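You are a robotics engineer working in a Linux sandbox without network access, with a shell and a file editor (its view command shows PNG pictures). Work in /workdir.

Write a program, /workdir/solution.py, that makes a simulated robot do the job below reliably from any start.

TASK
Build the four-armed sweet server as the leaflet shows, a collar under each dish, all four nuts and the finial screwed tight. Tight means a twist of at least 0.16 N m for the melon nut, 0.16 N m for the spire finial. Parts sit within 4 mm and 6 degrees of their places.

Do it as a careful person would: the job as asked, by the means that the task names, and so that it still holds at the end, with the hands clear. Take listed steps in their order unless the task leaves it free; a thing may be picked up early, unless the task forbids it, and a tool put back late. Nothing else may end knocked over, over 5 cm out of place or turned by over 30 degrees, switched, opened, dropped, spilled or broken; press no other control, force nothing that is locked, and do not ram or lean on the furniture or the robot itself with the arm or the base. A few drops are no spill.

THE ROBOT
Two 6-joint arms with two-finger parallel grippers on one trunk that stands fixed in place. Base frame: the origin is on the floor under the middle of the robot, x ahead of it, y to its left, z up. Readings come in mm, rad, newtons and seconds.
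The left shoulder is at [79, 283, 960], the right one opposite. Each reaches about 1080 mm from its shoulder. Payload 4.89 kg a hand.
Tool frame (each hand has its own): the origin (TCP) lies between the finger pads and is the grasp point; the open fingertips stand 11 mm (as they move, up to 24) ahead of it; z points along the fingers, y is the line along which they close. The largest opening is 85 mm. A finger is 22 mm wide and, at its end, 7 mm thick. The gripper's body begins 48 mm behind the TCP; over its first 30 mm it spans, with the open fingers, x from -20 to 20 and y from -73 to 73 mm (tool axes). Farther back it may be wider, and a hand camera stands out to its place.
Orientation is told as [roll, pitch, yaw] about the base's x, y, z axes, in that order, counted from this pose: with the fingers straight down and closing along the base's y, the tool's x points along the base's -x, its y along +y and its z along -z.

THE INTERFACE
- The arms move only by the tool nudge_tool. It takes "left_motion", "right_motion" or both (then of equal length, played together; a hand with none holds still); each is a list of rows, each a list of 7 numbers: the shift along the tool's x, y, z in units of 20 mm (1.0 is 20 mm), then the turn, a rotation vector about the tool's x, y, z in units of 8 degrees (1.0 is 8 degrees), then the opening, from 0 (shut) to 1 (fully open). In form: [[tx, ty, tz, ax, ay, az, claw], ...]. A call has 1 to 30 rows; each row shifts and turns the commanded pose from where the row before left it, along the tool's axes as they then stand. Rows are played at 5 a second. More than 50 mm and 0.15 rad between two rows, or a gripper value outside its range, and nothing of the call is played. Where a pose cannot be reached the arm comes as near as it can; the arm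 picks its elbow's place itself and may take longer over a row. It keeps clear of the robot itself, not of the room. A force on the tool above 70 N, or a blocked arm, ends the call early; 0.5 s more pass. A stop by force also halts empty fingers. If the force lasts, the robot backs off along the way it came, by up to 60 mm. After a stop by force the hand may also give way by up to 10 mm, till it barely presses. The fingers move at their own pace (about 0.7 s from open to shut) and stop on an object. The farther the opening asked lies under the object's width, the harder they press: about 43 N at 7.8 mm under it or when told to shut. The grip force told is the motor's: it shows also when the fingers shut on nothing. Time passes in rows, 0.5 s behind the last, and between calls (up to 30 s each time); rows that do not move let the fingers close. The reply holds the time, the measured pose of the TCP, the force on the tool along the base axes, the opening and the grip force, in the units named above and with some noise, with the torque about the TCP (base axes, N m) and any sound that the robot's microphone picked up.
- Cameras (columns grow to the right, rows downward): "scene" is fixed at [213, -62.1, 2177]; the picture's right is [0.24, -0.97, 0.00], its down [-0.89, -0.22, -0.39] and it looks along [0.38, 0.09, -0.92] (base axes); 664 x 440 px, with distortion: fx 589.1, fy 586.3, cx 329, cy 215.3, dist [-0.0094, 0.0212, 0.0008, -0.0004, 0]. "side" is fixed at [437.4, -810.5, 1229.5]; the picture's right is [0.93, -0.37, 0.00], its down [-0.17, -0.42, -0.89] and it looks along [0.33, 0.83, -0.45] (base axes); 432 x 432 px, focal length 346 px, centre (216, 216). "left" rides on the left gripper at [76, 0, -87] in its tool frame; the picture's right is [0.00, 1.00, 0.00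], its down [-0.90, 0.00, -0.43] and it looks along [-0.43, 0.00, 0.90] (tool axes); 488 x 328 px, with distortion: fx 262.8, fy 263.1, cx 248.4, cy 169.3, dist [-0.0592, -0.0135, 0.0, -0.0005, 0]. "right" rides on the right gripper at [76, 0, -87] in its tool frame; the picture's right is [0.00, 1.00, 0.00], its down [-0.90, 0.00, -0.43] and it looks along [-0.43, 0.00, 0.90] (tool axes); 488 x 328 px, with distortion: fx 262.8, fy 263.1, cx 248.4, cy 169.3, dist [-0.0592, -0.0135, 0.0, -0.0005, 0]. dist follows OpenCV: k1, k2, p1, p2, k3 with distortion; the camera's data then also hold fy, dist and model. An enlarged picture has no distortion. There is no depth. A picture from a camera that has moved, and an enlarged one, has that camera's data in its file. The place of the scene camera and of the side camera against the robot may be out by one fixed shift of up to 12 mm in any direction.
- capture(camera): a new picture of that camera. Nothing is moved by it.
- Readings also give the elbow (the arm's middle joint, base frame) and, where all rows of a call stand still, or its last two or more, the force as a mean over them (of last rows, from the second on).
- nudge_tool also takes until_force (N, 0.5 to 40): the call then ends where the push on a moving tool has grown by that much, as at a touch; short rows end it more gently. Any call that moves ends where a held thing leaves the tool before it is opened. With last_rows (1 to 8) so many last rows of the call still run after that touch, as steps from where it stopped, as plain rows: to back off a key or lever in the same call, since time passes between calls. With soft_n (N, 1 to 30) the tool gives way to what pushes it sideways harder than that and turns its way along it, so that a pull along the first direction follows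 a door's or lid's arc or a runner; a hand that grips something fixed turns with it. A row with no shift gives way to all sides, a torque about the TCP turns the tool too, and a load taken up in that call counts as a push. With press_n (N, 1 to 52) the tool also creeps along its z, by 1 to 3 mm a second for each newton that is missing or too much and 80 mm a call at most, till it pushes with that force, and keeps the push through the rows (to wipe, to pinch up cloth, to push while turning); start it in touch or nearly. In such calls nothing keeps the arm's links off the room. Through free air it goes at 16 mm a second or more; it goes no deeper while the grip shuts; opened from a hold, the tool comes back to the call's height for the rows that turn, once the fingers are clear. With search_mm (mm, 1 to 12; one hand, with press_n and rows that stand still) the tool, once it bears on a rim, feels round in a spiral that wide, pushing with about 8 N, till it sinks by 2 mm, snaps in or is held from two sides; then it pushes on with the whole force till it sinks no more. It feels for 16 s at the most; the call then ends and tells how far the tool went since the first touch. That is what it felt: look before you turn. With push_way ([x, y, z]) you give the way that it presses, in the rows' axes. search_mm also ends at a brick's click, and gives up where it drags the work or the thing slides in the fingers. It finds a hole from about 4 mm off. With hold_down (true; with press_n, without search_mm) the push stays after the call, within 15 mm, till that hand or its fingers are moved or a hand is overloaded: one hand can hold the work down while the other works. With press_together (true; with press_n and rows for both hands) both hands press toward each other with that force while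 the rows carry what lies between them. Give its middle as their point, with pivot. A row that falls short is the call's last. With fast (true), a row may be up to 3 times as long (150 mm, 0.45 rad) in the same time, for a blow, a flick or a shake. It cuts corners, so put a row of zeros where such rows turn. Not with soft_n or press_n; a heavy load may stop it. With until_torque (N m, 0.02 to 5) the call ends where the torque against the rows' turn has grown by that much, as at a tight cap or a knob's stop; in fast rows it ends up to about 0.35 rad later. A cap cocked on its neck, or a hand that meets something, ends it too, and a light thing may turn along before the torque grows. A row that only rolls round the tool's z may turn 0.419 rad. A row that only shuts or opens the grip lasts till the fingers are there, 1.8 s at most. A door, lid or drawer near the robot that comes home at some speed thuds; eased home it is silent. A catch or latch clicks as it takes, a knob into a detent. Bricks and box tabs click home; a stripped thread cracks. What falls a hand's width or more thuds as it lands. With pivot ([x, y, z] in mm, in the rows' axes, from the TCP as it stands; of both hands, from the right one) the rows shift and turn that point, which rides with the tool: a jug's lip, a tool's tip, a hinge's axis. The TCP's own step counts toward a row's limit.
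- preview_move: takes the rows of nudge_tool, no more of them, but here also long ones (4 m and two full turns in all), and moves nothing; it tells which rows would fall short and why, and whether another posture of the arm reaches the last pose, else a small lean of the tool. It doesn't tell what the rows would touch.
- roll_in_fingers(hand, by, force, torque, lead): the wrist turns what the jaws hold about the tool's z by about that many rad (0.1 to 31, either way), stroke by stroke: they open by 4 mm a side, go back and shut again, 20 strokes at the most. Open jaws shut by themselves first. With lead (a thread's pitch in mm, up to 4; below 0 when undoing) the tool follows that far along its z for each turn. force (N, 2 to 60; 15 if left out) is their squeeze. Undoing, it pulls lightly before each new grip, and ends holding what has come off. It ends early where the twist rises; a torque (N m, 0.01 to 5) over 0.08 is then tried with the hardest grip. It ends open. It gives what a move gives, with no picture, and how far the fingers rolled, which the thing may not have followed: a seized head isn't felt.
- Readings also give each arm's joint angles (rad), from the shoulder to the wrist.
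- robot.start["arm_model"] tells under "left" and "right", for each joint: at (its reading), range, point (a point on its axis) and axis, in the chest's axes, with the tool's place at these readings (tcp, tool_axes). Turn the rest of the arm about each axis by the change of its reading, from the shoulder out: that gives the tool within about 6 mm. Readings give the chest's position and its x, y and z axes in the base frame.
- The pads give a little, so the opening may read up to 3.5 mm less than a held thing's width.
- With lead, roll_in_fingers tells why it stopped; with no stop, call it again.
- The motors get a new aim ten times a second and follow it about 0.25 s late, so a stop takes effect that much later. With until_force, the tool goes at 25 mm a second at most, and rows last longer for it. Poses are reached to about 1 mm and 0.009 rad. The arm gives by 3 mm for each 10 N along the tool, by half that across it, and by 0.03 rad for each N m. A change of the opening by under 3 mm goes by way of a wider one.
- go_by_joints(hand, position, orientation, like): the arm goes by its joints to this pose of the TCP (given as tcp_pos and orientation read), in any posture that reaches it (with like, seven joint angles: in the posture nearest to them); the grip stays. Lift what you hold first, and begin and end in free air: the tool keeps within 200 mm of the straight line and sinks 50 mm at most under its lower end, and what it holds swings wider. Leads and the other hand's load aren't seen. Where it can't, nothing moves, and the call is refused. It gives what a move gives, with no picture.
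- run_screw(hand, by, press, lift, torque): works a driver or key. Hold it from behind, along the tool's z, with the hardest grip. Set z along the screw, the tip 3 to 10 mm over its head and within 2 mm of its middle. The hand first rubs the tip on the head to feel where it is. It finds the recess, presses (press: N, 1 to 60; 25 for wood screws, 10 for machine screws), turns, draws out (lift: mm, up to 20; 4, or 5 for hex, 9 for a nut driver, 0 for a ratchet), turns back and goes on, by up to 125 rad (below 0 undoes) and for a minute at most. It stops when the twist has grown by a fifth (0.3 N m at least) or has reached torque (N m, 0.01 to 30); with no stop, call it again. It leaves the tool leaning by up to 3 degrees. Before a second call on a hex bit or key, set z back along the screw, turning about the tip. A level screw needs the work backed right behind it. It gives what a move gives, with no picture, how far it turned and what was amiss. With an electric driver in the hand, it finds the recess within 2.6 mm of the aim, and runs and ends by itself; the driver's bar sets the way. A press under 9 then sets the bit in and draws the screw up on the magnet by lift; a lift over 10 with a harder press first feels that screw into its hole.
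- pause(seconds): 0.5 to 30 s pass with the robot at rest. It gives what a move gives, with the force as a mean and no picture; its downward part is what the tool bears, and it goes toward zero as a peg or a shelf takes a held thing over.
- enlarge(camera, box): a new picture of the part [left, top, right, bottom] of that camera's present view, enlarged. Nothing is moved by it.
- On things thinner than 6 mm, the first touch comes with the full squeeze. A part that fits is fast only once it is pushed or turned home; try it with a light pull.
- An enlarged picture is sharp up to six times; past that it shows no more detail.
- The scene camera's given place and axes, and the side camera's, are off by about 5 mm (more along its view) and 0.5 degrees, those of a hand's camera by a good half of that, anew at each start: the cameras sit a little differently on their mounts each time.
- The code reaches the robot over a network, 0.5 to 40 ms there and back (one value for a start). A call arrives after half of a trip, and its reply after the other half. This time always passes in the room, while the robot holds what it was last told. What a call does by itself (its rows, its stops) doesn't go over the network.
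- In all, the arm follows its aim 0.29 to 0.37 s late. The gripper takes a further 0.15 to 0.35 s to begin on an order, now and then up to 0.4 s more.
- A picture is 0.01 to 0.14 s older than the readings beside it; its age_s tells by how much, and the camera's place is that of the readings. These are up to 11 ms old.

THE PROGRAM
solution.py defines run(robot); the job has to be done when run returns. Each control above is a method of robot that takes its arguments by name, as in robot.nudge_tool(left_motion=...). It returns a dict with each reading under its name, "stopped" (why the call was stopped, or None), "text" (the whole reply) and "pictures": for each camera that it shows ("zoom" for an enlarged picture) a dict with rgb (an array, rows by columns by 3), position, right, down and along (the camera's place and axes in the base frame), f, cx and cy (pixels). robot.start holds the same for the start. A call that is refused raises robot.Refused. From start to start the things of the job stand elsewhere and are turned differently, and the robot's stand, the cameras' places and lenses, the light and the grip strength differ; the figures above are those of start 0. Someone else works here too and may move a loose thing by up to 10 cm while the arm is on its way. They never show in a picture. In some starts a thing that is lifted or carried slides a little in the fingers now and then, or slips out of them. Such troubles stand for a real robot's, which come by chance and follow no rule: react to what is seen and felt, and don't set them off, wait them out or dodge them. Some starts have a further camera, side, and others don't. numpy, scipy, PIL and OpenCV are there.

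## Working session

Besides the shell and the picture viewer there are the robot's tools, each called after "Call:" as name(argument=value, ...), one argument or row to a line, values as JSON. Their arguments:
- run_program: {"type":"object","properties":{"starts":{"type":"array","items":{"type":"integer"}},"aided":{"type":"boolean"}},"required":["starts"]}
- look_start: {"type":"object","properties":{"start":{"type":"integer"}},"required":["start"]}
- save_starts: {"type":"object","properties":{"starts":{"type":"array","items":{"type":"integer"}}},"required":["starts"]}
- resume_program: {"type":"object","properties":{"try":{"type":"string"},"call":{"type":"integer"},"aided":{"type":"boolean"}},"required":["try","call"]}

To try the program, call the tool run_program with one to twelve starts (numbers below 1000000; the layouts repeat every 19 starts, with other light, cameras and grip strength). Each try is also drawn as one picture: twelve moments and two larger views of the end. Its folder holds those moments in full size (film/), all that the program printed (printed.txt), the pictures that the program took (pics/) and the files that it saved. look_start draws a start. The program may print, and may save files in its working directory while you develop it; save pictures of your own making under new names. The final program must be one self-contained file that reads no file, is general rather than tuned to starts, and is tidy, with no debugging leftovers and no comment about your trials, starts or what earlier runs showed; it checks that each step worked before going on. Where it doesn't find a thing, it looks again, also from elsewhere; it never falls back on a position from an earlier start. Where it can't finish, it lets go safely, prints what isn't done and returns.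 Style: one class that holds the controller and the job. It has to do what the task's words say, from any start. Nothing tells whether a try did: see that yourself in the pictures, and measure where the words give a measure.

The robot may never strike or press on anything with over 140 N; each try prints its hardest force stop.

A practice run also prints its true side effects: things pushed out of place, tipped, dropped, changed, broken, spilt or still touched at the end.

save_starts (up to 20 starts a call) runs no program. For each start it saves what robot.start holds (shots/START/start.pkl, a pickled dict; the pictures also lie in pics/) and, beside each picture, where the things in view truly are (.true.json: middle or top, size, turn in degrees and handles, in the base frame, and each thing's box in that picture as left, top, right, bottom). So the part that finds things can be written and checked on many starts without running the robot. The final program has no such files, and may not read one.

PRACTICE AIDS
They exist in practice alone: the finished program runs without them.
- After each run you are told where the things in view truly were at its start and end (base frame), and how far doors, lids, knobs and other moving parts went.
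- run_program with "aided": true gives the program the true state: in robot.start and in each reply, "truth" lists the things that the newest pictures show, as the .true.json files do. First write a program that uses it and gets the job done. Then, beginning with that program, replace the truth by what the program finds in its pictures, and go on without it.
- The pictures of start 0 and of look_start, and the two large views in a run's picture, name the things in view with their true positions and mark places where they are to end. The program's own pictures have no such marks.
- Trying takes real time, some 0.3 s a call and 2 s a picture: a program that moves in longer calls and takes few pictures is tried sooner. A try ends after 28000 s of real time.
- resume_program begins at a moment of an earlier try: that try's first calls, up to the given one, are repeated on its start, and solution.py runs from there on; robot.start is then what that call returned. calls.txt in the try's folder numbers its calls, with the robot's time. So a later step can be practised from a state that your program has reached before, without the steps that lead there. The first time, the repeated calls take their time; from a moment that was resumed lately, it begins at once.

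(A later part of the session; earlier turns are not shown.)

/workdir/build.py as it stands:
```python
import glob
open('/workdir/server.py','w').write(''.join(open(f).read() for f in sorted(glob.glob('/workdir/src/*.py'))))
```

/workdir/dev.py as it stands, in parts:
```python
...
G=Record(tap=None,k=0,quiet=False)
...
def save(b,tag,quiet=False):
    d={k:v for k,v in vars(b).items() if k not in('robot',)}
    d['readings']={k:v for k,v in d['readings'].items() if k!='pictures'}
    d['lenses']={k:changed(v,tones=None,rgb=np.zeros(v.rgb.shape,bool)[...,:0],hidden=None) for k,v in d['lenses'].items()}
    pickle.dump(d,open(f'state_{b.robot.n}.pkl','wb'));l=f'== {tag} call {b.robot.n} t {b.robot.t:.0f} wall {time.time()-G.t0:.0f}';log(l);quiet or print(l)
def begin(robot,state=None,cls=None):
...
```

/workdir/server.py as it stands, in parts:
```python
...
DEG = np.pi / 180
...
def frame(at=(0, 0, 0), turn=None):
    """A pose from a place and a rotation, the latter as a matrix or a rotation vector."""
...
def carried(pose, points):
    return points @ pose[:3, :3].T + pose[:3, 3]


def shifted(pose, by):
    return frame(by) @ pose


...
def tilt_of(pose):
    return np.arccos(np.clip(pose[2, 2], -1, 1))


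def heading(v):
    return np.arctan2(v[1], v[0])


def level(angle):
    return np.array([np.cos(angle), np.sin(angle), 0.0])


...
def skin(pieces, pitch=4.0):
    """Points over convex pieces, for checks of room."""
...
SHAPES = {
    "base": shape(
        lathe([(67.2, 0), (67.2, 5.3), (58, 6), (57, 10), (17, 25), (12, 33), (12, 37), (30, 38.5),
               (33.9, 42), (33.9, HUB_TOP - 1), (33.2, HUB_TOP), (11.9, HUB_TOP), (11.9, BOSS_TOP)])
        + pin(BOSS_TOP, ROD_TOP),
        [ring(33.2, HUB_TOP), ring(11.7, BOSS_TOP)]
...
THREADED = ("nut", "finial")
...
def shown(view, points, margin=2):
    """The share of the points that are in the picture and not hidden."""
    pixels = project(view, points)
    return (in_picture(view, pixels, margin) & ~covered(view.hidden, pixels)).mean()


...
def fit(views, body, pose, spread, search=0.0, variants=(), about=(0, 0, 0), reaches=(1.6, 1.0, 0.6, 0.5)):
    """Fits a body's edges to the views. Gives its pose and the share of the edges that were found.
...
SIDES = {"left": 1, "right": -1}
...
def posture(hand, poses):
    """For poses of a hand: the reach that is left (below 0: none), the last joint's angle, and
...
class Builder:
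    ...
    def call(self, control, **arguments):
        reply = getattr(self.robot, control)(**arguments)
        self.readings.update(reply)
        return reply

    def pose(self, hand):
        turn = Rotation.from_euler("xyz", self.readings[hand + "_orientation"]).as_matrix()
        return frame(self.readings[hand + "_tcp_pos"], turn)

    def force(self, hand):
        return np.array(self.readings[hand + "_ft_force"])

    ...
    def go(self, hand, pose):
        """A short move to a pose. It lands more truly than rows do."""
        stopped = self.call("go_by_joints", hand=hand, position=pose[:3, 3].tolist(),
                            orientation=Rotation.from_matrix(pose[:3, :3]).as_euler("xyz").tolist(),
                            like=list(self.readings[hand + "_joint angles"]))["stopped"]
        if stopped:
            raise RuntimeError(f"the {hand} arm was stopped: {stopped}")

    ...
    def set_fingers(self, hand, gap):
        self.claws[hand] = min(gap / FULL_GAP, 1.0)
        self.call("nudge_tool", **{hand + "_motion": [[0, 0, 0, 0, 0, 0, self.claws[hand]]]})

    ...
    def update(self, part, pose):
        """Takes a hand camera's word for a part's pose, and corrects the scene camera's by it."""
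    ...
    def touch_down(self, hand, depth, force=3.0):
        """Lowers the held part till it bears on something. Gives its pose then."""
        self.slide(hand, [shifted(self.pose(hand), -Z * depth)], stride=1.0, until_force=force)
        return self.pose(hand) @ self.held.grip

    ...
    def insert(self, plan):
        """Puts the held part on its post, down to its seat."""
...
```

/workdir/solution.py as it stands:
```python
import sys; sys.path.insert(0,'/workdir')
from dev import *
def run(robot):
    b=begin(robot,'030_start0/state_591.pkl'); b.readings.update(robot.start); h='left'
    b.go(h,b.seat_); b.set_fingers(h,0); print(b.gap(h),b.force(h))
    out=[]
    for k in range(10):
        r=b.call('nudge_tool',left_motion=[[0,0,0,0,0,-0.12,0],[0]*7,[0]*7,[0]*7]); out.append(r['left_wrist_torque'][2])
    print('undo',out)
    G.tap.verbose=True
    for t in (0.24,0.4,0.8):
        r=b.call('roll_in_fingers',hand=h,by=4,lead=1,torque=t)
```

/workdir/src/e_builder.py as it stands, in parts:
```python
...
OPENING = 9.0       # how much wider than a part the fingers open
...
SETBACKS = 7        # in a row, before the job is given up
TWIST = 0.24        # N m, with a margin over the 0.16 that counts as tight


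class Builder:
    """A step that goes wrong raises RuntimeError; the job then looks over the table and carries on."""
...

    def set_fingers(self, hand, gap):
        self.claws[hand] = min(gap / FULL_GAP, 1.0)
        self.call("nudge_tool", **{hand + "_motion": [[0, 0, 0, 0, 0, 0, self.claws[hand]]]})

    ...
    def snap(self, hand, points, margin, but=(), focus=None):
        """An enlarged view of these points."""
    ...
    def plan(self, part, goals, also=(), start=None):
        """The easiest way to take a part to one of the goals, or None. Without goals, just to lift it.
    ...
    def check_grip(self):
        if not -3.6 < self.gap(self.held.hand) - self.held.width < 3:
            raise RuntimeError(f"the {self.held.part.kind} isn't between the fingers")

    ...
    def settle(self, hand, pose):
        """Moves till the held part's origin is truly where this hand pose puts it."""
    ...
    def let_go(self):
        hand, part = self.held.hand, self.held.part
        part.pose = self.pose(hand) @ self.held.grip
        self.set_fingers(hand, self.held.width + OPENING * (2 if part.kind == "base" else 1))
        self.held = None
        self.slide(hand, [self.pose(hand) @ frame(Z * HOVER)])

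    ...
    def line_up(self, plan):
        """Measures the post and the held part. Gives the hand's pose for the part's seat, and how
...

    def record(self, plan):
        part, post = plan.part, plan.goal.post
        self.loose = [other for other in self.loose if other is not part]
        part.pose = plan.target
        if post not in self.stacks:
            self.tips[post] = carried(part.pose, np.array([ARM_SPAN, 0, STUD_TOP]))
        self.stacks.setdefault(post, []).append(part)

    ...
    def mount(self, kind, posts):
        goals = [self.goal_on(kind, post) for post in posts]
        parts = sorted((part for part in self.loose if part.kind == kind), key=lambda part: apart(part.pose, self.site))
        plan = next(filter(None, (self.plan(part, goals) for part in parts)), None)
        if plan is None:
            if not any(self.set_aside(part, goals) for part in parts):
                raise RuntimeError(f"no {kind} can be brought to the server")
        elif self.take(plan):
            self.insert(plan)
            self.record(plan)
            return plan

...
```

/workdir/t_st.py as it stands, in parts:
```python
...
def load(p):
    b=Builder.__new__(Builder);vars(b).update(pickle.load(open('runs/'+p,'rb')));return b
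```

View /workdir/pics/leaf.png

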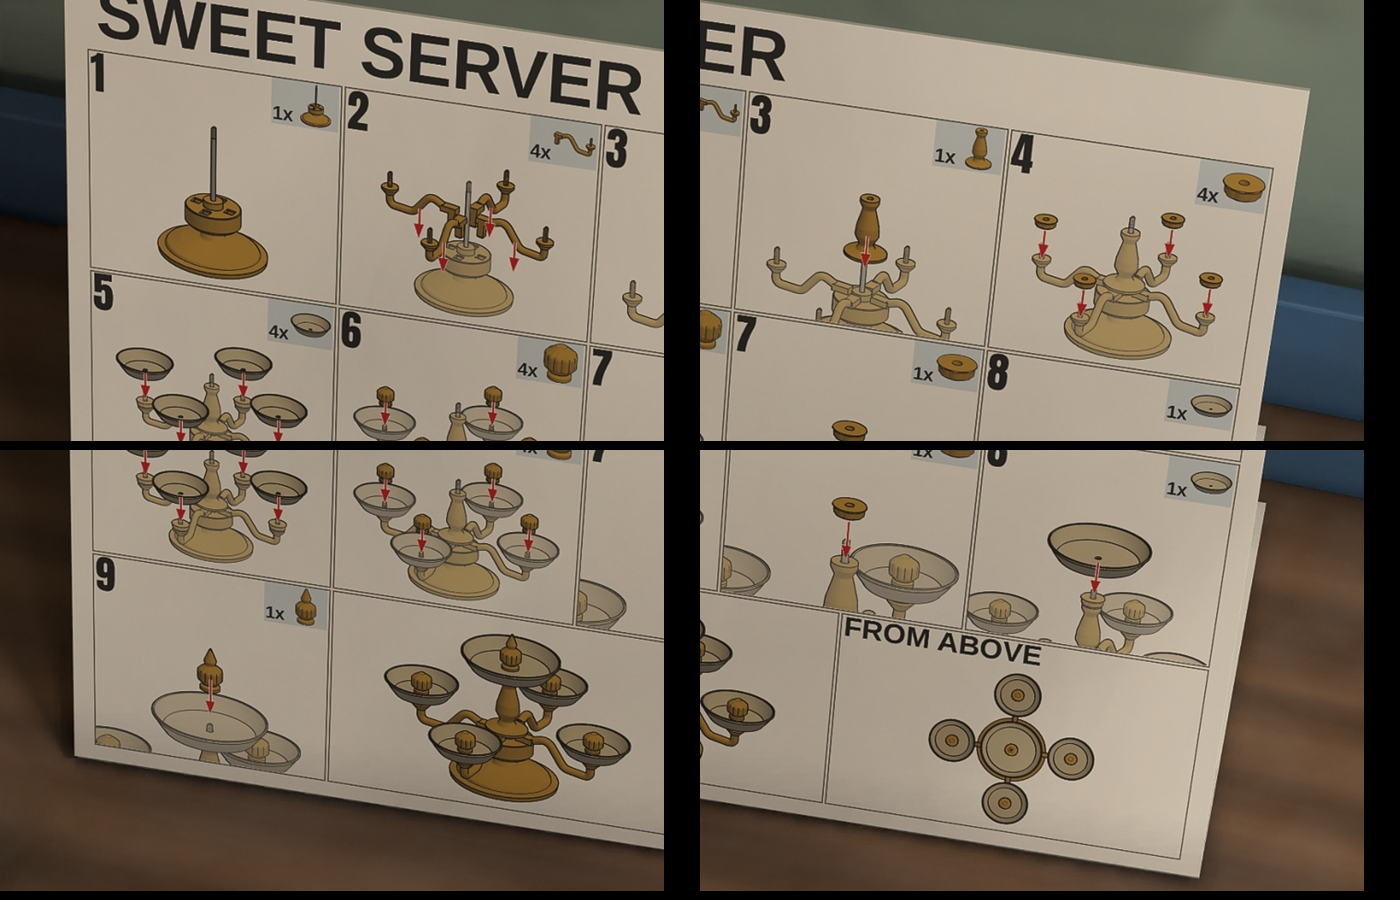

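```bash
cd /workdir && for d in runs/010_start*; do echo $d $(stat -c %y $d/solution.py | cut -c12-19) $(stat -c %y $d/survey.pkl | cut -c12-19) $(stat -c %y $d/film.png | cut -c12-19); done; tail -5 runs/030_start0/calls.txt | cut -c1-300; cat runs/030_start0/printed.txt | cut -c1-400; stat -c '%y %n' runs/030_start0/{solution.py,state_591.pkl,log.txt,film.png}; nproc; free -m
```

```text
runs/010_start1 20:06:01 20:06:30 00:00:00
runs/010_start10 20:06:27 20:06:55 00:00:00
runs/010_start11 20:06:29 20:06:59 00:00:00
runs/010_start12 20:06:02 20:06:28 00:00:00
runs/010_start2 20:06:55 20:07:23 00:00:00
runs/010_start3 20:06:02 20:06:27 00:00:00
runs/010_start4 20:06:55 20:07:19 00:00:00
runs/010_start5 20:06:57 20:07:22 00:00:00
runs/010_start6 20:06:57 20:07:23 00:00:00
runs/010_start7 20:05:59 20:06:25 00:00:00
runs/010_start8 20:06:29 20:06:58 00:00:00
runs/010_start9 20:06:27 20:06:57 00:00:00
591 871.1 s go_by_joints
592 873.1 s nudge_tool
593 939.0 s roll_in_fingers
594 1002.6 s roll_in_fingers
595 1038.2 s roll_in_fingers
[('large dish', array([ 697., -349.]), 1.61), ('collar', array([637., 388.]), 1.95), ('nut', array([854., 124.]), 1.88), ('nut', array([900., -99.]), 1.86), ('finial', array([ 628., -175.]), 1.83), ('nut', array([ 951., -297.]), 1.82), ('nut', array([ 605., -278.]), 1.78)]
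seat [714.76 -98.32 854.32] depth 8.888705061947235 grip [ -1.06  -0.01 -30.11] 1.4411732784810285 1.4411732784663591
  #591 go_b l t871 [715.  -98.4 864.7] F[ 0.   0.1 -0.5] g24.9 settle<ins 
== hover call 591 t 871 wall 80
  #592 nudg l t873 [715.2 -98.2 861. ] F[0.5 1.4 1.7] g24.9 touch_down<ins stopped in row 7 (left hand): TOUCH
  #593 roll l t939 [712.9 -96.8 860. ] F[-0.2 -0.5 -0.3] g36.3 ins<mount  ['fingers rolled: 18.326', 'strokes: 7']
['stopped', 'text', 't', 'chest position', 'chest axes', 'fingers rolled', 'strokes', 'pictures']
  #594 roll l t1003 [713.3 -96.7 859.6] F[ 0.2 -0.7 -0.7] g37.8 ins<mount  ['fingers rolled: 15.708', 'strokes: 6']
['stopped', 'text', 't', 'chest position', 'chest axes', 'fingers rolled', 'strokes', 'pictures']
  #595 roll l t1038 [712.4 -97.2 860.7] F[-0.1  0.1 -0.2] g37.8 ins<mount the twist at the wrist rose to the torque asked for ['fingers rolled: 3.997', 'strokes: 4']
['stopped', 'text', 't', 'chest position', 'chest axes', 'fingers rolled', 'strokes', 'pictures']
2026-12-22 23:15:30.010922966 +0000 runs/030_start0/solution.py
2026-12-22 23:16:52.216607654 +0000 runs/030_start0/state_591.pkl
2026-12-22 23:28:24.116129099 +0000 runs/030_start0/log.txt
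1970-01-01 00:00:00.000000000 +0000 runs/030_start0/film.png
2
               total        used        free      shared  buff/cache   available
Mem:            3984         288        3767          13         104        3695
Swap:              0           0           0
```

```bash
cd /workdir && python - <<'E'
import pickle
s=pickle.load(open('shots/0/start.pkl','rb'))
for h in ('left','right'): print([ (j['range']) for j in s['arm_model'][h]['joints']] if 'joints' in s['arm_model'][h] else s['arm_model'][h])
E
sed -i 's/line=f.  #{s.n} {name\[:4\]} {h\[0\]} t{r\["t"\]:.0f} /line=f'"'"'  #{s.n} {name[:4]} {h[0]} t{r["t"]:.0f} w{time.time()-G.t0:.0f} /' dev.py; grep -n "line=f" dev.py | cut -c1-200
cat > solution.py <<'E'
import sys; sys.path.insert(0,'/workdir')
from dev import *
def run(robot):
    b=begin(robot,'030_start0/state_591.pkl'); b.readings.update(robot.start); h='left'
    G.tap.verbose=False
    tip=b.tips[b.plan_.goal.post]; seat=b.seat_
    def roll(): return SIDES[h]*posture(h,b.pose(h)).roll
    def spin(a,rate=0.41,**o):
        n=int(abs(a)/rate)+1
        r=b.call('nudge_tool',**{h+'_motion':[[0,0,0,0,0,a/n/(8*DEG),b.claws[h]]]*n},**o)
        print('spin %.2f'%a,'w%.0f'%(time.time()-G.t0),'t%.0f'%r['t'],b.pose(h)[:3,3],b.force(h),r[h+'_wrist_torque'],'roll %.2f'%roll(),r[h+'_joint angles'][-1],r[h+'_gripper_force'],(r['stopped'] or '')[:60])
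        return r['stopped']
    def truth():
        r=b.robot.capture(camera=h)
        print('   ',[(t['centre'],t['yaw'],t['tilt']) for t in r['truth'] if 'nut' in t['name'] and t['centre'][2]>800], [k for t in r['truth'][:1] for k in t if k not in ('name','centre','size','yaw','tilt','foot_top_z','box')])
    spin(roll()-2.8)
    def upright(z): 
        p=b.pose(h); return frame(np.r_[tip[:2],z],Z*heading(p[:3,0]))
    z0=seat[2,3]
    b.go(h,upright(z0+11)); b.go(h,upright(z0+11)); print(b.pose(h)[:3,3],tip)
    b.touch_down(h,9,3); z=b.pose(h)[2,3]; print('touch',z-z0); truth()
    for k in range(9):
        st=spin(roll()+2.8,until_torque=0.08)
        if k<1 or st: truth()
        if st: break
        b.set_fingers(h,33)
        spin(roll()-2.8)
        z-=0.89
        b.go(h,upright(max(z,z0)))
        b.set_fingers(h,21)
    save(b,'snug')
    b.set_fingers(h,33); spin(roll()-2.0); b.go(h,upright(z0)); b.set_fingers(h,0); truth()
    for k in range(8):
        r=b.call('nudge_tool',left_motion=[[0,0,0,0,0,0.6,0],[0,0,0,0,0,0.6,0]]+[[0]*7]*3); print(r['left_wrist_torque'],r['left_ft_force'],r['left_orientation'],'w%.0f'%(time.time()-G.t0)); truth()
E
```

```text
{'at': [-0.14172, 0.08866, 0.0, 1.83609, 1.92475, 1.5708, -0.14207], 'range': [[-2.96706, 2.96706], [-1.65806, 1.95477], [0.0, 0.0], [0.03491, 2.86234], [-1.15192, 4.76475], [-2.96706, 2.96706], [-3.05433, 3.05433]], 'point': [[60.0, 420.0, 0.0], [79.5, 283.4, 0.0], [79.5, 283.4, 0.0], [98.3, 418.4, 423.3], [462.3, 470.3, 287.4], [480.2, 344.6, 287.4], [579.2, 358.7, 187.4]], 'axis': [[0.0, 0.0, -1.0], [-0.1413, 0.99, 0.0], [0.0, 0.0, 0.0], [-0.1413, 0.99, 0.0], [0.1413, -0.99, 0.0], [0.99, 0.1413, 0.0], [0.0, 0.0, 1.0]], 'slides': [False, False, False, False, False, False, False], 'tcp': [579.2, 358.7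, 45.4], 'tool_axes': [[-1.0, 0.0004, 0.0], [0.0004, 1.0, 0.0], [0.0, 0.0, -1.0]]}
{'at': [0.2618, 0.09791, 0.0, 1.56643, 1.66539, 1.56975, 0.26267], 'range': [[-2.96706, 2.96706], [-1.65806, 1.95477], [0.0, 0.0], [0.03491, 2.86234], [-1.15192, 4.76475], [-2.96706, 2.96706], [-3.05433, 3.05433]], 'point': [[60.0, -420.0, 0.0], [24.3, -286.7, 0.0], [24.3, -286.7, 0.0], [98.3, -402.5, 423.0], [475.3, -301.4, 386.4], [442.4, -178.8, 386.4], [539.1, -152.8, 286.5]], 'axis': [[0.0, 0.0, 1.0], [-0.2589, 0.9659, 0.0], [0.0, 0.0, 0.0], [-0.2589, 0.9659, 0.0], [0.2589, -0.9659, 0.0], [-0.9659, -0.2589, -0.0011], [0.0008, 0.0012, -1.0]], 'slides': [False, False, False, False, False, False, False], 'tcp': [539.2, -152.6, 144.4], 'tool_axes': [[-1.0, 0.0008, -0.0008], [0.0008, 1.0, 0.0012], [0.0008, 0.0012, -1.0]]}
25:                line=f'  #{s.n} {name[:4]} {h[0]} t{r["t"]:.0f} w{time.time()-G.t0:.0f} {np.array(r[h+"_tcp_pos"])} F{np.array(r[h+"_ft_force"])} g{r[h+"_finger_gap"]} {"<".join(who[:2])} '+(r['sto
```

Call:
resume_program(
  try="030_start0",
  call=591,
  aided=true,
)

```text
start 0: the program ran to its end; ended at 961 s after 59 calls; force stops 0; side effects: ss nut3 is still touched; picture: runs/032_start0/film.png
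truly, at the start (base frame, mm): sweet server base middle [910.0, 14.0, 825.0], turned -93.0 degrees; scroll arm middle [1014.0, -152.0, 764.0], turned 8.0 degrees; leaf collar middle [779.0, 239.0, 745.0], turned 106.0 degrees; small sweet dish middle [690.0, 115.0, 750.0], turned 83.0 degrees; scroll arm middle [596.0, 132.0, 764.0], turned 96.0 degrees; leaf collar middle [637.0, 388.0, 745.0], turned -149.0 degrees; small sweet dish middle [805.0, 565.0, 750.0], turned -139.0 degrees; scroll arm middle [1038.0, -339.0, 764.0], turned 29.0 degrees; leaf collar middle [768.0, 364.0, 745.0], turned 22.0 degrees; small sweet dish middle [668.0, 276.0, 750.0], turned -32.0 degrees; scroll arm middle [600.0, -111.0, 764.0], turned 104.0 degrees; leaf collar middle [857.0, 250.0, 745.0], turned -41.0 degrees; small sweet dish middle [963.0, 487.0, 750.0], turned -86.0 degrees; flanged column middle [793.0, -5.0, 777.0], turned 94.0 degrees; leaf collar middle [725.0, 0.0, 745.0], turned -163.0 degrees; large sweet dish middle [697.0, -349.0, 750.0], turned 3.0 degrees
truly, at the end (base frame, mm): sweet server base middle [720.0, 19.0, 825.0], turned -93.0 degrees; scroll arm middle [717.0, -52.0, 808.0], turned -93.0 degrees; small sweet dish middle [604.0, 24.0, 832.0], turned 98.0 degrees; scroll arm middle [649.0, 22.0, 808.0], turned 177.0 degrees; leaf collar middle [637.0, 388.0, 745.0], turned -149.0 degrees; small sweet dish middle [837.0, 14.0, 832.0], turned 175.0 degrees; scroll arm middle [791.0, 15.0, 808.0], turned -3.0 degrees; small sweet dish middle [714.0, -97.0, 832.0], turned -64.0 degrees; scroll arm middle [724.0, 90.0, 808.0], turned 87.0 degrees; small sweet dish middle [726.0, 135.0, 832.0], turned -115.0 degrees; flanged column middle [720.0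, 18.0, 852.0], turned 98.0 degrees; large sweet dish middle [697.0, -349.0, 750.0], turned 3.0 degrees; melon nut middle [951.0, -298.0, 753.0], turned 93.0 degrees; melon nut middle [900.0, -99.0, 753.0], turned -120.0 degrees; melon nut middle [605.0, -278.0, 753.0], turned -40.0 degrees; melon nut middle [714.0, -98.0, 838.0], turned -105.0 degrees
115
    [([715.0, -98.0, 845.0], -77.0, 2)] []
spin 5.60 w29 t880 [713.9 -97.2 861.6] [-0.2  2.1  0.7] [0.29, 0.06, 0.01] roll -2.80 -2.803 42.6 
    [([714.0, -97.0, 844.0], -38.0, 1)] []
spin -5.60 w36 t885 [714.8 -98.6 861.6] [0.5 0.3 0.1] [0.04, -0.04, -0.03] roll 2.80 2.801 0.2 
spin 5.60 w54 t890 [714.4 -97.6 860.4] [-0.2  3.  -1. ] [0.17, 0.03, 0.02] roll -2.80 -2.798 15.5 
spin -5.60 w60 t895 [713.5 -98.7 861.1] [-0.4  0.2  0.5] [0.0, 0.04, 0.01] roll 2.80 2.803 0.1 
spin 5.60 w82 t901 [714.4 -97.6 859.4] [-0.7  3.6  0.1] [0.25, 0.02, 0.03] roll -2.80 -2.801 15.0 
spin -5.60 w88 t906 [714.8 -98.6 860.3] [-0.5  0.   0.7] [-0.01, 0.0, -0.01] roll 2.80 2.801 0.1 
spin 5.60 w107 t912 [714.5 -97.6 857.7] [-1.1  2.8 -0.1] [0.19, 0.03, 0.03] roll -2.80 -2.801 14.8 
spin -5.60 w114 t916 [714.  -96.8 858.3] [ 0.3  0.2 -0.3] [-0.02, 0.01, -0.03] roll 2.80 2.8 0.1 
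spin 5.60 w134 t922 [714.8 -97.5 857.6] [-0.9  1.9  0.1] [0.22, -0.02, 0.0] roll -2.80 -2.801 14.4 
spin -5.59 w141 t926 [714.6 -98.1 857.6] [ 0.9 -1.1 -0.5] [-0.02, 0.03, 0.0] roll 2.80 2.803 0.2 
spin 5.60 w161 t932 [714.7 -97.6 856.7] [ 0.3  3.1 -0.3] [0.17, 0.0, 0.04] roll -2.80 -2.796 15.4 
spin -5.60 w167 t936 [715.4 -97.7 857. ] [ 0.3 -0.1 -0.1] [0.0, -0.01, 0.0] roll 2.81 2.808 0.0 
spin 5.61 w186 t942 [713.8 -98.5 856.3] [ 0.4 -2.9  0.9] [-0.02, 0.0, -0.14] roll -1.94 -1.943 16.1 stopped in row 14 (left hand): the torque grew by the amount
    [([716.0, -97.0, 839.0], -83.0, 1)] []
== snug call 629 t 942 wall 187
spin -3.93 w191 t946 [714.1 -97.9 855.2] [-0.2  0.3 -0.1] [0.0, -0.03, 0.02] roll 2.00 2.002 0.0 
    [([714.0, -98.0, 838.0], -84.0, 2)] []
[-0.04, 0.08, 0.11] [-1.7, -3.3, 2.4] [0.0, 0.0, 1.328] w201
    [([714.0, -98.0, 838.0], -90.0, 2)] []
[-0.02, 0.03, 0.11] [-0.7, 0.3, 0.6] [0.004, 0.003, 1.164] w207
    [([714.0, -98.0, 838.0], -97.0, 2)] []
[0.06, 0.13, 0.25] [-2.9, 1.9, 0.2] [0.004, -0.004, 0.998] w213
    [([714.0, -98.0, 838.0], -101.0, 2)] []
[0.03, 0.09, 0.22] [-2.6, -1.2, 1.1] [0.005, 0.002, 0.833] w218
    [([715.0, -98.0, 838.0], -101.0, 2)] []
[0.04, 0.09, 0.31] [-2.7, 1.2, -0.5] [0.0, 0.004, 0.67] w224
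    [([714.0, -97.0, 838.0], -104.0, 2)] []
[0.1, 0.07, 0.15] [-0.8, 1.7, 0.9] [0.007, 0.003, 0.492] w230
    [([715.0, -97.0, 838.0], -104.0, 2)] []
[0.24, 0.06, 0.1] [-0.4, 3.7, -0.9] [0.005, -0.002, 0.325] w236
    [([715.0, -98.0, 838.0], -104.0, 2)] []
[0.11, 0.04, 0.23] [-2.0, 3.4, 0.3] [0.007, -0.002, 0.162] w241
    [([714.0, -98.0, 838.0], -105.0, 2)] []
```

```bash
cd /workdir && head -5 runs/032_start0/printed.txt | cut -c1-200
python - <<'E'
import re
p='src/e_builder.py';s=open(p).read()
s=s.replace('''TWIST = 0.24        # N m, with a margin over the 0.16 that counts as tight
''','''TWIST = 0.23        # N m, with a margin over the 0.16 that counts as tight
PITCH = 1.0         # of the threads
MOUTH = 2.0         # how far a nut drops over its stud before the thread begins
STROKE = 2.8        # how far the wrist turns either way from its middle when screwing
''')
s=s.replace('''    def set_fingers(self, hand, gap):
''','''    def wind(self, hand, angle, stride=0.41, **options):
        """Turns the wrist till it stands so far anticlockwise from its middle."""
        turn = SIDES[hand] * posture(hand, self.pose(hand)).roll - angle
        count = int(abs(turn) / stride) + 1
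        rows = [[0, 0, 0, 0, 0, turn / count / (8 * DEG), self.claws[hand]]] * count
        return self.call("nudge_tool", **{hand + "_motion": rows}, **options)["stopped"]

    def set_fingers(self, hand, gap):
''')
s=s.replace('''    def record(self, plan):
''','''    def upright_at(self, hand, place):
        return frame(place, Z * heading(self.pose(hand)[:3, 0]))

    def start_thread(self, plan):
        """Stands the held nut on its stud. Gives the hand's place for the nut's seat."""
        hand, depth = plan.hand, self.line_up(plan)[1]
        if tilt_of(self.held.grip) > 5 * DEG or norm(self.held.grip[:2, 3]) > 2.5:
            raise RuntimeError(f"the {plan.part.kind} sits askew in the fingers")
        self.wind(hand, STROKE)
        seat = self.upright_at(hand, plan.target[:3, 3]) @ frame(-self.held.grip[:3, 3])
        for offset in [np.zeros(3)] + [1.2 * level(a * 60 * DEG) for a in range(6)]:
            self.settle(hand, shifted(seat, offset + Z * (depth + 2)))
            sunk = depth + plan.target[2, 3] - self.touch_down(hand, 7)[2, 3]
            print('sunk', sunk, 'depth', depth, self.held.grip[:3, 3], tilt_of(self.held.grip) / DEG)
            if MOUTH / 2 < sunk < 2 * MOUTH:
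                return np.r_[plan.target[:2, 3], seat[2, 3]]
            self.go(hand, shifted(seat, Z * (depth + 6)))
        raise RuntimeError(f"the {plan.part.kind} won't go onto its stud")

    def regrip(self, hand, place, gap):
        """Opens, winds the wrist back and takes a nut anew."""
        self.set_fingers(hand, self.held.width + OPENING)
        self.wind(hand, STROKE)
        self.go(hand, self.upright_at(hand, place))
        self.set_fingers(hand, gap)
        self.check_grip()

    def screw_on(self, plan):
        """Runs the held nut or finial down with a light grip, then tightens it with the hardest."""
        hand, seat = plan.hand, self.start_thread(plan)
        height, self.held.way_out = self.pose(hand)[2, 3] - seat[2], None
        while not self.wind(hand, -STROKE, until_torque=0.08) and height > -2:
            height -= PITCH * STROKE / np.pi
            self.regrip(hand, seat + Z * max(height, 0), plan.width - 3.3)
        print('left', height, SIDES[hand] * posture(hand, self.pose(hand)).roll)
        for _ in range(6):
            self.regrip(hand, seat, 0)
            twist = self.call("pause", seconds=0.5)[hand + "_wrist_torque"][2]
            stopped = self.wind(hand, -1, 0.148, until_torque=max(TWIST - twist, 0.1))
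            print('twist', twist, self.readings[hand + "_wrist_torque"], SIDES[hand] * posture(hand, self.pose(hand)).roll, stopped)
            if "torque" in (stopped or ""):
                return self.let_go()
        raise RuntimeError(f"the {plan.part.kind} doesn't get tight")

    def check_seat(self, plan):
        """Looks whether the part that was just let go sits where it belongs."""
        part, body = plan.part, SHAPES[plan.part.kind]
        view = self.snap(plan.hand, carried(plan.target, body.skin), 10, [part] + self.stacks.get(plan.goal.post, []))
        pose, share = fit([view], body, plan.target, (1, 1, 3, 0.03, 0.03, 0.02), 5, about=body.skin.mean(0),
                          reaches=(2.5, 1.6, 1.0, 0.6, 0.5))
        print('seat', part.kind, round(share, 2), (pose - plan.target)[:3, 3], round(tilt_of(pose) / DEG, 1), round(shown(view, carried(pose, body.skin)), 2))

    def record(self, plan):
''')
s=s.replace('''            self.insert(plan)
            self.record(plan)
''','''            (self.screw_on if kind in THREADED else self.insert)(plan)
            self.check_seat(plan)
            self.record(plan)
''')
open(p,'w').write(s)
E
python build.py
cat > solution.py <<'E'
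import sys; sys.path.insert(0,'/workdir')
from dev import *
def run(robot):
    b=begin(robot,'027_start0/state_558.pkl')
    b.run()
E
cat >> dev.py <<'E'
_record=Builder.record
def record_logged(s,plan):
    _record(s,plan);save(s,f'{plan.part.kind} on {plan.goal.post} {plan.hand}',quiet=True)
Builder.record=record_logged
E
ls runs/027_start0/state*; grep -n "" runs/029_start0/calls.txt | sed -n 556,560p
```

```text
spin -2.82 w4 t873 [714.9 -98.7 865.2] [-1.2  0.  -0.4] [-0.04, 0.04, 0.01] roll 2.80 2.798 43.1 
[713.9 -98.5 865.5] [714.37 -98.33 833.08]
touch 7.1847389891028115
    [([715.0, -98.0, 845.0], -77.0, 2)] []
spin 5.60 w29 t880 [713.9 -97.2 861.6] [-0.2  2.1  0.7] [0.29, 0.06, 0.01] roll -2.80 -2.803 42.6 
runs/027_start0/state_484.pkl
runs/027_start0/state_510.pkl
runs/027_start0/state_533.pkl
runs/027_start0/state_558.pkl
556:556 834.0 s nudge_tool
557:557 835.2 s nudge_tool
558:558 836.4 s nudge_tool
559:559 848.5 s nudge_tool
560:560 849.3 s go_by_joints
```

Call:
resume_program(
  try="030_start0",
  call=558,
)

```text
start 0: the program ran to its end; ended at 1506 s after 416 calls; force stops 0; side effects: none; picture: runs/033_start0/film.png
truly, at the start (base frame, mm): sweet server base middle [910.0, 14.0, 825.0], turned -93.0 degrees; scroll arm middle [1014.0, -152.0, 764.0], turned 8.0 degrees; leaf collar middle [779.0, 239.0, 745.0], turned 106.0 degrees; small sweet dish middle [690.0, 115.0, 750.0], turned 83.0 degrees; scroll arm middle [596.0, 132.0, 764.0], turned 96.0 degrees; leaf collar middle [637.0, 388.0, 745.0], turned -149.0 degrees; small sweet dish middle [805.0, 565.0, 750.0], turned -139.0 degrees; scroll arm middle [1038.0, -339.0, 764.0], turned 29.0 degrees; leaf collar middle [768.0, 364.0, 745.0],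 turned 22.0 degrees; small sweet dish middle [668.0, 276.0, 750.0], turned -32.0 degrees; scroll arm middle [600.0, -111.0, 764.0], turned 104.0 degrees; leaf collar middle [857.0, 250.0, 745.0], turned -41.0 degrees; small sweet dish middle [963.0, 487.0, 750.0], turned -86.0 degrees; flanged column middle [793.0, -5.0, 777.0], turned 94.0 degrees; leaf collar middle [725.0, 0.0, 745.0], turned -163.0 degrees; large sweet dish middle [697.0, -349.0, 750.0], turned 3.0 degrees
truly, at the end (base frame, mm): sweet server base middle [720.0, 18.0, 825.0], turned -93.0 degrees; scroll arm middle [717.0, -53.0, 808.0], turned -93.0 degrees; small sweet dish middle [604.0, 24.0, 832.0], turned 97.0 degrees; scroll arm middle [649.0, 22.0, 808.0], turned 177.0 degrees; leaf collar middle [721.0, 18.0, 895.0], turned -172.0 degrees; small sweet dish middle [837.0, 13.0, 832.0], turned 175.0 degrees; scroll arm middle [791.0, 15.0, 808.0], turned -3.0 degrees; small sweet dish middle [714.0, -98.0, 832.0], turned -62.0 degrees; scroll arm middle [724.0, 89.0, 808.0], turned 87.0 degrees; small sweet dish middle [726.0, 135.0, 832.0], turned -116.0 degrees; flanged column middle [721.0, 18.0, 852.0], turned 98.0 degrees; large sweet dish middle [721.0, 18.0, 910.0], turned 19.0 degrees; melon nut middle [836.0, 13.0, 838.0], turned -103.0 degrees; melon nut middle [604.0, 24.0, 838.0], turned 64.0 degrees; melon nut middle [726.0, 134.0, 838.0], turned 132.0 degrees; melon nut middle [715.0, -98.0, 838.0], turned -95.0 degrees
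#594 sunk 2.30826114988065 depth 8.889054747955242 [ -0.53  -0.04 -30.34] 1.5305390737349152
#625 left 1.2316614059744937 -1.9987716367023625
#631 twist 0.0 [-0.05, -0.12, -0.2] 2.4971871387596085 stopped in row 3 (left hand): the torque grew by the amount asked; the commanded pose is now the measured one
#634 seat nut 0.88 [0.2  0.29 1.32] 0.6 1.0
#658 sunk 2.6182774982396495 depth 8.889114791543648 [ -1.02  -0.06 -29.65] 1.7407759521921429
#689 left 0.9252139956282845 -1.705363261798888
#695 twist -0.04 [-0.12, 0.01, -0.24] 2.5098539803124953 stopped in row 3 (right hand): the torque grew by the amount asked; the commanded pose is now the measured one
#698 seat nut 0.93 [ 0.38 -0.54 -0.06] 1.4 1.0
#721 sunk 2.8532849755832785 depth 8.87817219448334 [  0.26   0.19 -30.22] 1.1613779616134043
#752 left 0.6765919632521373 -2.1134660834331855
#758 twist -0.04 [-0.08, 0.1, -0.16] 2.191075339589712 stopped in row 5 (right hand): the torque grew by the amount asked; the commanded pose is now the measured one
#761 seat nut 0.94 [ 0.33 -1.29 -0.43] 1.8 1.0
#781 sunk 2.679372751327378 depth 8.886136264289007 [ -0.37   0.11 -30.04] 1.010074813428159
#812 left 0.8591574250739469 -1.4814557688804912
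#818 twist 0.0 [0.07, -0.05, -0.13] 2.2898625236669425 stopped in row 5 (right hand): the torque grew by the amount asked; the commanded pose is now the measured one
#821 seat nut 0.93 [-0.68 -1.15  0.3 ] 1.1 1.0
#851 seat collar 0.95 [-0.07  0.02 -0.29] 0.3 1.0
#899 seat large dish 0.74 [0.87 0.41 0.48] 0.4 0.87
#919 sunk 0.6751049021296467 depth 9.501127221621687 [ -0.24   0.1  -31.33] 0.7734115796460382
#925 sunk 0.8772469623565939 depth 9.501127221621687 [ -0.24   0.1  -31.33] 0.7734115796460382
#931 sunk 1.8767362552060831 depth 9.501127221621687 [ -0.24   0.1  -31.33] 0.7734115796460382
#962 left 2.2769542637104383 -1.6927833788479834
#968 twist 0.03 [0.04, 0.01, -0.16] 2.655938908054182 stopped in row 3 (right hand): the torque grew by the amount asked; the commanded pose is now the measured one
#971 seat finial 0.9 [-0.42  0.78 -0.34] 0.2 1.0
#974 The sweet server is built.
```

```bash
cd /workdir && grep -n "==" runs/033_start0/log.txt; awk '/#6(1[89]|2[0-9]|3[0-4]) /' runs/033_start0/log.txt | cut -c1-170;  awk '/#9(0[89]|[1-3][0-9]|6[0-9]) /' runs/033_start0/log.txt | cut -c1-170
```

```text
67:== nut on 3 left call 634 t 953 wall 235
136:== nut on 2 right call 698 t 1066 wall 469
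204:== nut on 1 right call 761 t 1180 wall 719
269:== nut on 0 right call 821 t 1289 wall 949
300:== collar on 4 left call 851 t 1330 wall 1022
348:== large dish on 4 right call 899 t 1384 wall 1134
427:== finial on 4 right call 971 t 1498 wall 1419
  #618 go_b l t927 w165 [714.1 -98.4 857.4] F[-0.3  0.3  0.2] g34.1 regrip<screw_on 
  #619 nudg l t928 w169 [714.3 -98.5 856.2] F[ 1.   0.7 -1.1] g24.6 set_fingers<regrip 
  #620 nudg l t931 w188 [714.3 -97.5 856.4] F[ 0.7  2.9 -0.1] g24.6 wind<screw_on 
  #621 nudg l t932 w192 [713.9 -98.2 857.3] F[-0.9 -0.7  0.1] g34.3 set_fingers<regrip 
  #622 nudg l t936 w195 [714.8 -98.1 856.5] F[0.  0.7 0.2] g34.3 wind<regrip 
  #623 go_b l t937 w196 [713.9 -98.6 856.3] F[ 1.2 -0.5  0.1] g34.3 regrip<screw_on 
  #624 nudg l t938 w199 [713.9 -98.4 855.4] F[ 0.3  0.5 -0.2] g24.9 set_fingers<regrip 
  #625 nudg l t941 w213 [714.  -98.4 855.8] F[ 1.1 -2.6  0.8] g24.6 wind<screw_on stopped in row 14 (left hand): the torque grew by the amount asked
  #626 nudg l t943 w216 [713.6 -97.5 854.8] F[-0.6  0.1  0.2] g34.0 set_fingers<regrip 
  #627 nudg l t946 w218 [714.4 -96.5 855.6] F[0.4 0.9 0. ] g34.0 wind<regrip 
  #628 go_b l t947 w219 [714.4 -98.3 854.7] F[-0.4  0.6  0.1] g34.0 regrip<screw_on 
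  #629 nudg l t948 w223 [714.5 -98.2 854.8] F[0.4 0.1 0.2] g24.9 set_fingers<regrip 
  #630 paus r t949 w226 [ 399.8 -519.9 1020.3] F[-0.3 -1.   0.3] g34.4 screw_on<mount 
  #631 nudg l t951 w231 [714.7 -98.1 854.6] F[ 2.4 -1.   0.3] g24.3 wind<screw_on stopped in row 3 (left hand): the torque grew by the amount asked
  #632 nudg l t952 w233 [713.6 -98.3 854.7] F[-0.2 -0.5  0.7] g33.0 set_fingers<let_go 
  #633 nudg l t953 w234 [713.5 -98.4 914.2] F[ 0.2  0.2 -1.6] g33.5 let_go<screw_on 
  fit5 #634 check_seat nut 0.88 d [0.34 0.27 1.32] w [ 0.1  0.6 -0. ]
  #908 go_b r t1401 w1156 [720.4  52.3 966.6] F[ 0.1  0.1 -0.9] g25.5 travel<measure_post 
  #910 nudg r t1402 w1159 [754.4 -17.4 965.1] F[-0.8  0.  -1.2] g25.5 travel<measure_post 
  #911 go_b r t1403 w1160 [755.5 -16.9 966.7] F[ 0.4 -0.2 -1.2] g25.5 travel<measure_post 
  fit33 #912 measure_post large dish 0.77 d [ 0.11 -0.15  0.04] w [ 0.2 -0.  -0. ]
  fit34 #913 measure_grip finial 0.86 d [ 0.15  0.2  -0.34] w [-0.1  0.7  0. ]
  #914 nudg r t1404 w1164 [720.7  17.8 954.6] F[ 1.1 -0.5 -0.5] g25.5 travel<line_up 
  #915 go_b r t1405 w1165 [719.8  17.9 954.6] F[-0.9 -0.8 -1.1] g25.5 travel<line_up 
  #916 nudg r t1407 w1168 [721.7  17.9 955.3] F[ 0.2  0.2 -0.8] g25.5 wind<start_thread 
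  #917 go_b r t1408 w1170 [720.1  17.8 945.1] F[-0.4  0.2 -1.4] g25.5 settle<start_thread 
  #918 go_b r t1409 w1171 [720.   17.7 944.8] F[-0.3 -0.2 -1.2] g25.5 settle<start_thread 
  #919 nudg r t1410 w1178 [720.8  18.  942. ] F[ 0.   0.5 -1.2] g25.5 touch_down<start_thread stopped in row 6 (right hand): TOUCH
  #920 go_b r t1411 w1180 [719.6  17.7 949. ] F[ 0.2 -0.8 -0.6] g25.5 start_thread<screw_on 
  #921 go_b r t1412 w1182 [721.2  17.  944.3] F[ 0.1  0.1 -1.1] g25.5 settle<start_thread 
  #922 go_b r t1413 w1183 [721.   18.1 945. ] F[ 0.2 -0.2 -1.3] g25.5 settle<start_thread 
  #923 go_b r t1414 w1184 [721.2  16.9 944.5] F[ 0.7  1.1 -0.9] g25.5 settle<start_thread 
  #924 go_b r t1414 w1185 [721.1  16.9 944.5] F[ 0.3 -0.9 -1.2] g25.5 settle<start_thread 
  #925 nudg r t1416 w1190 [720.9  18.1 941.8] F[-1.6  0.9 -1.1] g25.5 touch_down<start_thread stopped in row 5 (right hand): TOUCH
  #926 go_b r t1417 w1193 [720.3  17.  948.7] F[ 0.2  0.  -1.9] g25.5 start_thread<screw_on 
  #927 go_b r t1418 w1195 [720.2  18.4 944.7] F[-0.1 -0.8 -2.2] g25.5 settle<start_thread 
  #928 go_b r t1418 w1197 [721.4  18.6 944.5] F[ 0.   0.8 -1.1] g25.5 settle<start_thread 
  #929 go_b r t1419 w1199 [720.7  18.3 944.5] F[-0.7 -0.4 -1.5] g25.5 settle<start_thread 
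  #930 go_b r t1420 w1202 [720.   19.3 944.8] F[-0.4  0.3 -1.3] g25.5 settle<start_thread 
  #931 nudg r t1422 w1207 [720.5  18.5 940.8] F[ 0.4  0.2 -0.8] g25.5 touch_down<start_thread stopped in row 6 (right hand): TOUCH
  #932 nudg r t1425 w1222 [720.4  18.7 939.9] F[ 0.1 -2.6 -7.1] g25.5 wind<screw_on 
  #933 nudg r t1427 w1226 [720.4  18.7 940. ] F[-0.4  0.  -0.6] g34.6 set_fingers<regrip 
  #934 nudg r t1430 w1229 [720.3  20.4 941.3] F[ 0.2  0.  -0.1] g34.6 wind<regrip 
  #935 go_b r t1431 w1230 [720.3  17.2 940.4] F[-0.1  0.3 -1. ] g34.6 regrip<screw_on 
  #936 nudg r t1432 w1234 [720.3  18.2 940.4] F[-0.7  3.3  1.3] g25.8 set_fingers<regrip 
  #937 nudg r t1436 w1247 [720.4  18.2 939.7] F[-0.2  3.5 -1.4] g25.8 wind<screw_on 
  #938 nudg r t1437 w1250 [720.4  17.3 939.7] F[-0.4 -0.6 -0.4] g35.0 set_fingers<regrip 
  #939 nudg r t1440 w1253 [720.6  17.6 940.2] F[ 0.9 -0.2  0.7] g35.0 wind<regrip 
  #960 go_b r t1483 w1372 [720.9  17.  935.3] F[0.2 1.3 0.4] g34.6 regrip<screw_on 
  #961 nudg r t1484 w1377 [720.6  18.2 935.6] F[0.2 2.6 1.3] g25.7 set_fingers<regrip 
  #962 nudg r t1487 w1395 [720.9  17.  934.7] F[ 0.3 -2.3  0.4] g25.7 wind<screw_on stopped in row 13 (right hand): the torque grew by the amount asked
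  #963 nudg r t1488 w1398 [720.6  17.8 934.8] F[-1.2  0.5 -0.3] g33.8 set_fingers<regrip 
  #964 nudg r t1491 w1400 [720.5  16.8 934.5] F[-0.9  0.7  0.2] g33.8 wind<regrip 
  #965 go_b r t1492 w1402 [720.5  17.8 933.6] F[ 0.4 -0.9  0.5] g33.8 regrip<screw_on 
  #966 nudg r t1493 w1405 [720.5  18.3 933.7] F[1.5 1.2 0. ] g25.9 set_fingers<regrip 
  #967 paus r t1494 w1409 [720.5  18.3 933.7] F[-0.3  1.7  0.8] g25.9 screw_on<mount 
  #968 nudg r t1495 w1414 [720.4  18.3 933.6] F[-0.3  1.6  0.2] g25.9 wind<screw_on stopped in row 3 (right hand): the torque grew by the amount asked
  #969 nudg r t1497 w1417 [720.4  18.2 933.6] F[ 0.3 -0.3 -0.3] g34.4 set_fingers<let_go 
```

View /workdir/runs/033_start0/film.png

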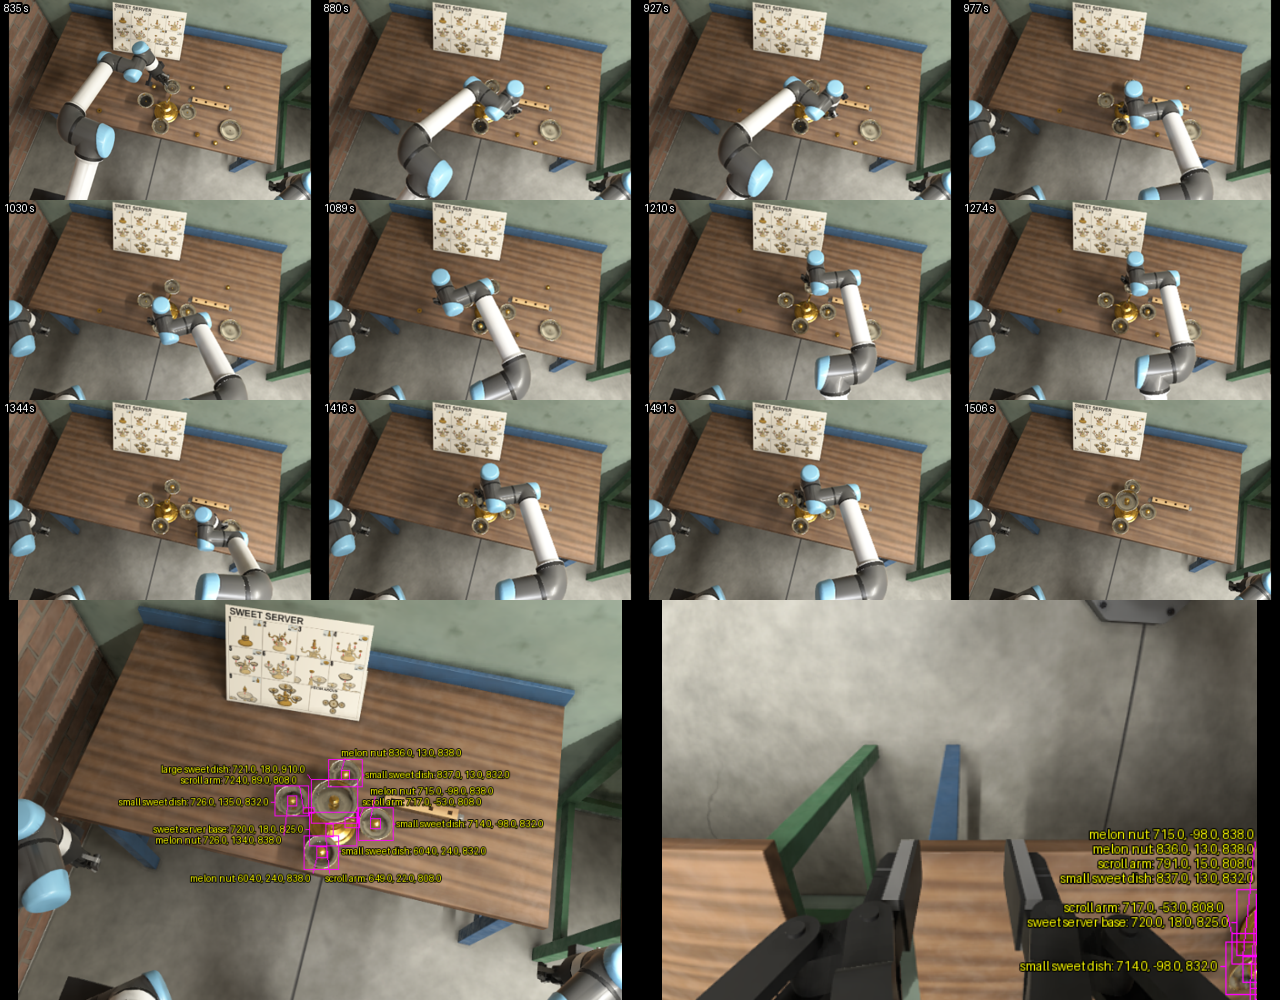

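```bash
cd /workdir && cp server.py /workdir/safe_v1.py && cat > solution.py <<'E'
import sys; sys.path.insert(0,'/workdir')
from dev import *
def run(robot):
    b=begin(robot,'032_start0/state_629.pkl'); b.readings.update(robot.start); h='left'
    place=np.r_[714.3,-98.2,b.seat_[2,3]]
    def yaw():
        r=b.robot.capture(camera=h)
        return [t['yaw'] for t in r['truth'] if 'nut' in t['name'] and t['centre'][2]>800][0]
    def steps(deg,n):
        out=[]
        for k in range(n):
            r=b.call('nudge_tool',left_motion=[[0,0,0,0,0,deg/8,0]]+[[0]*7]*3)
            out.append('%.0f:%.0f/%.2f'%(np.degrees(r['left_orientation'][2]),yaw(),r['left_wrist_torque'][2]))
        print(deg,' '.join(out))
    print(yaw())
    b.regrip(h,place,0); print(yaw())
    steps(4,16)
    steps(-4,8)
    b.regrip(h,place,0); print('regrip',yaw())
    b.wind(h,2.0,0.148); print('forward',yaw())
    b.regrip(h,place,0); print('regrip',yaw())
    b.wind(h,-1,0.148,until_torque=0.23); print('stop',yaw(),b.readings['left_wrist_torque'])
    b.set_fingers(h,34); b.go(h,b.upright_at(h,place))
    for t in (0.16,0.3):
        r=b.call('roll_in_fingers',hand=h,by=2,lead=1,torque=t); print(t,yaw(),r['fingers rolled'],r['stopped'],r['t'])
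E
```

```text
(no output)
```

Call:
resume_program(
  try="032_start0",
  call=629,
  aided=true,
)

```text
start 0: the program ran to its end; ended at 1021 s after 74 calls; force stops 0; side effects: none; picture: runs/034_start0/film.png
truly, at the start (base frame, mm): sweet server base middle [910.0, 14.0, 825.0], turned -93.0 degrees; scroll arm middle [1014.0, -152.0, 764.0], turned 8.0 degrees; leaf collar middle [779.0, 239.0, 745.0], turned 106.0 degrees; small sweet dish middle [690.0, 115.0, 750.0], turned 83.0 degrees; scroll arm middle [596.0, 132.0, 764.0], turned 96.0 degrees; leaf collar middle [637.0, 388.0, 745.0], turned -149.0 degrees; small sweet dish middle [805.0, 565.0, 750.0], turned -139.0 degrees; scroll arm middle [1038.0, -339.0, 764.0], turned 29.0 degrees; leaf collar middle [768.0, 364.0, 745.0], turned 22.0 degrees; small sweet dish middle [668.0, 276.0, 750.0], turned -32.0 degrees; scroll arm middle [600.0, -111.0, 764.0], turned 104.0 degrees; leaf collar middle [857.0, 250.0, 745.0], turned -41.0 degrees; small sweet dish middle [963.0, 487.0, 750.0], turned -86.0 degrees; flanged column middle [793.0, -5.0, 777.0], turned 94.0 degrees; leaf collar middle [725.0, 0.0, 745.0], turned -163.0 degrees; large sweet dish middle [697.0, -349.0, 750.0], turned 3.0 degrees
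truly, at the end (base frame, mm): sweet server base middle [720.0, 19.0, 825.0], turned -93.0 degrees; scroll arm middle [717.0, -52.0, 808.0], turned -93.0 degrees; small sweet dish middle [604.0, 24.0, 832.0], turned 98.0 degrees; scroll arm middle [649.0, 22.0, 808.0], turned 177.0 degrees; leaf collar middle [637.0, 388.0, 745.0], turned -149.0 degrees; small sweet dish middle [837.0, 14.0, 832.0], turned 175.0 degrees; scroll arm middle [791.0, 15.0, 808.0], turned -3.0 degrees; small sweet dish middle [714.0, -97.0, 832.0], turned -63.0 degrees; scroll arm middle [724.0, 90.0, 808.0], turned 87.0 degrees; small sweet dish middle [726.0, 135.0, 832.0], turned -115.0 degrees; flanged column middle [720.0, 18.0, 852.0], turned 98.0 degrees; large sweet dish middle [697.0, -349.0, 750.0], turned 3.0 degrees; melon nut middle [951.0, -298.0, 753.0], turned 93.0 degrees; melon nut middle [900.0, -99.0, 753.0], turned -120.0 degrees; melon nut middle [605.0, -278.0, 753.0], turned -40.0 degrees; melon nut middle [714.0, -97.0, 838.0], turned -104.0 degrees
-83.0
-84.0
4 128:-86/0.07 124:-88/0.06 120:-91/0.16 116:-94/0.14 112:-97/0.17 108:-98/0.19 104:-101/0.29 100:-102/0.25 96:-102/0.14 92:-103/0.24 88:-103/0.28 84:-105/0.34 80:-105/0.31 76:-105/0.21 72:-105/0.16 68:-105/0.11
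-4 71:-102/-0.21 75:-98/-0.17 79:-94/-0.23 83:-90/-0.13 87:-86/-0.05 91:-82/-0.07 96:-78/-0.07 99:-74/-0.10
regrip -73.0
forward -105.0
regrip -104.0
stop -104.0 [0.03, -0.05, -0.11]
0.16 -104.0 0.0 the twist at the wrist rose to the torque asked for 1008.3
0.3 -104.0 0.017 the twist at the wrist rose to the torque asked for 1020.9
```

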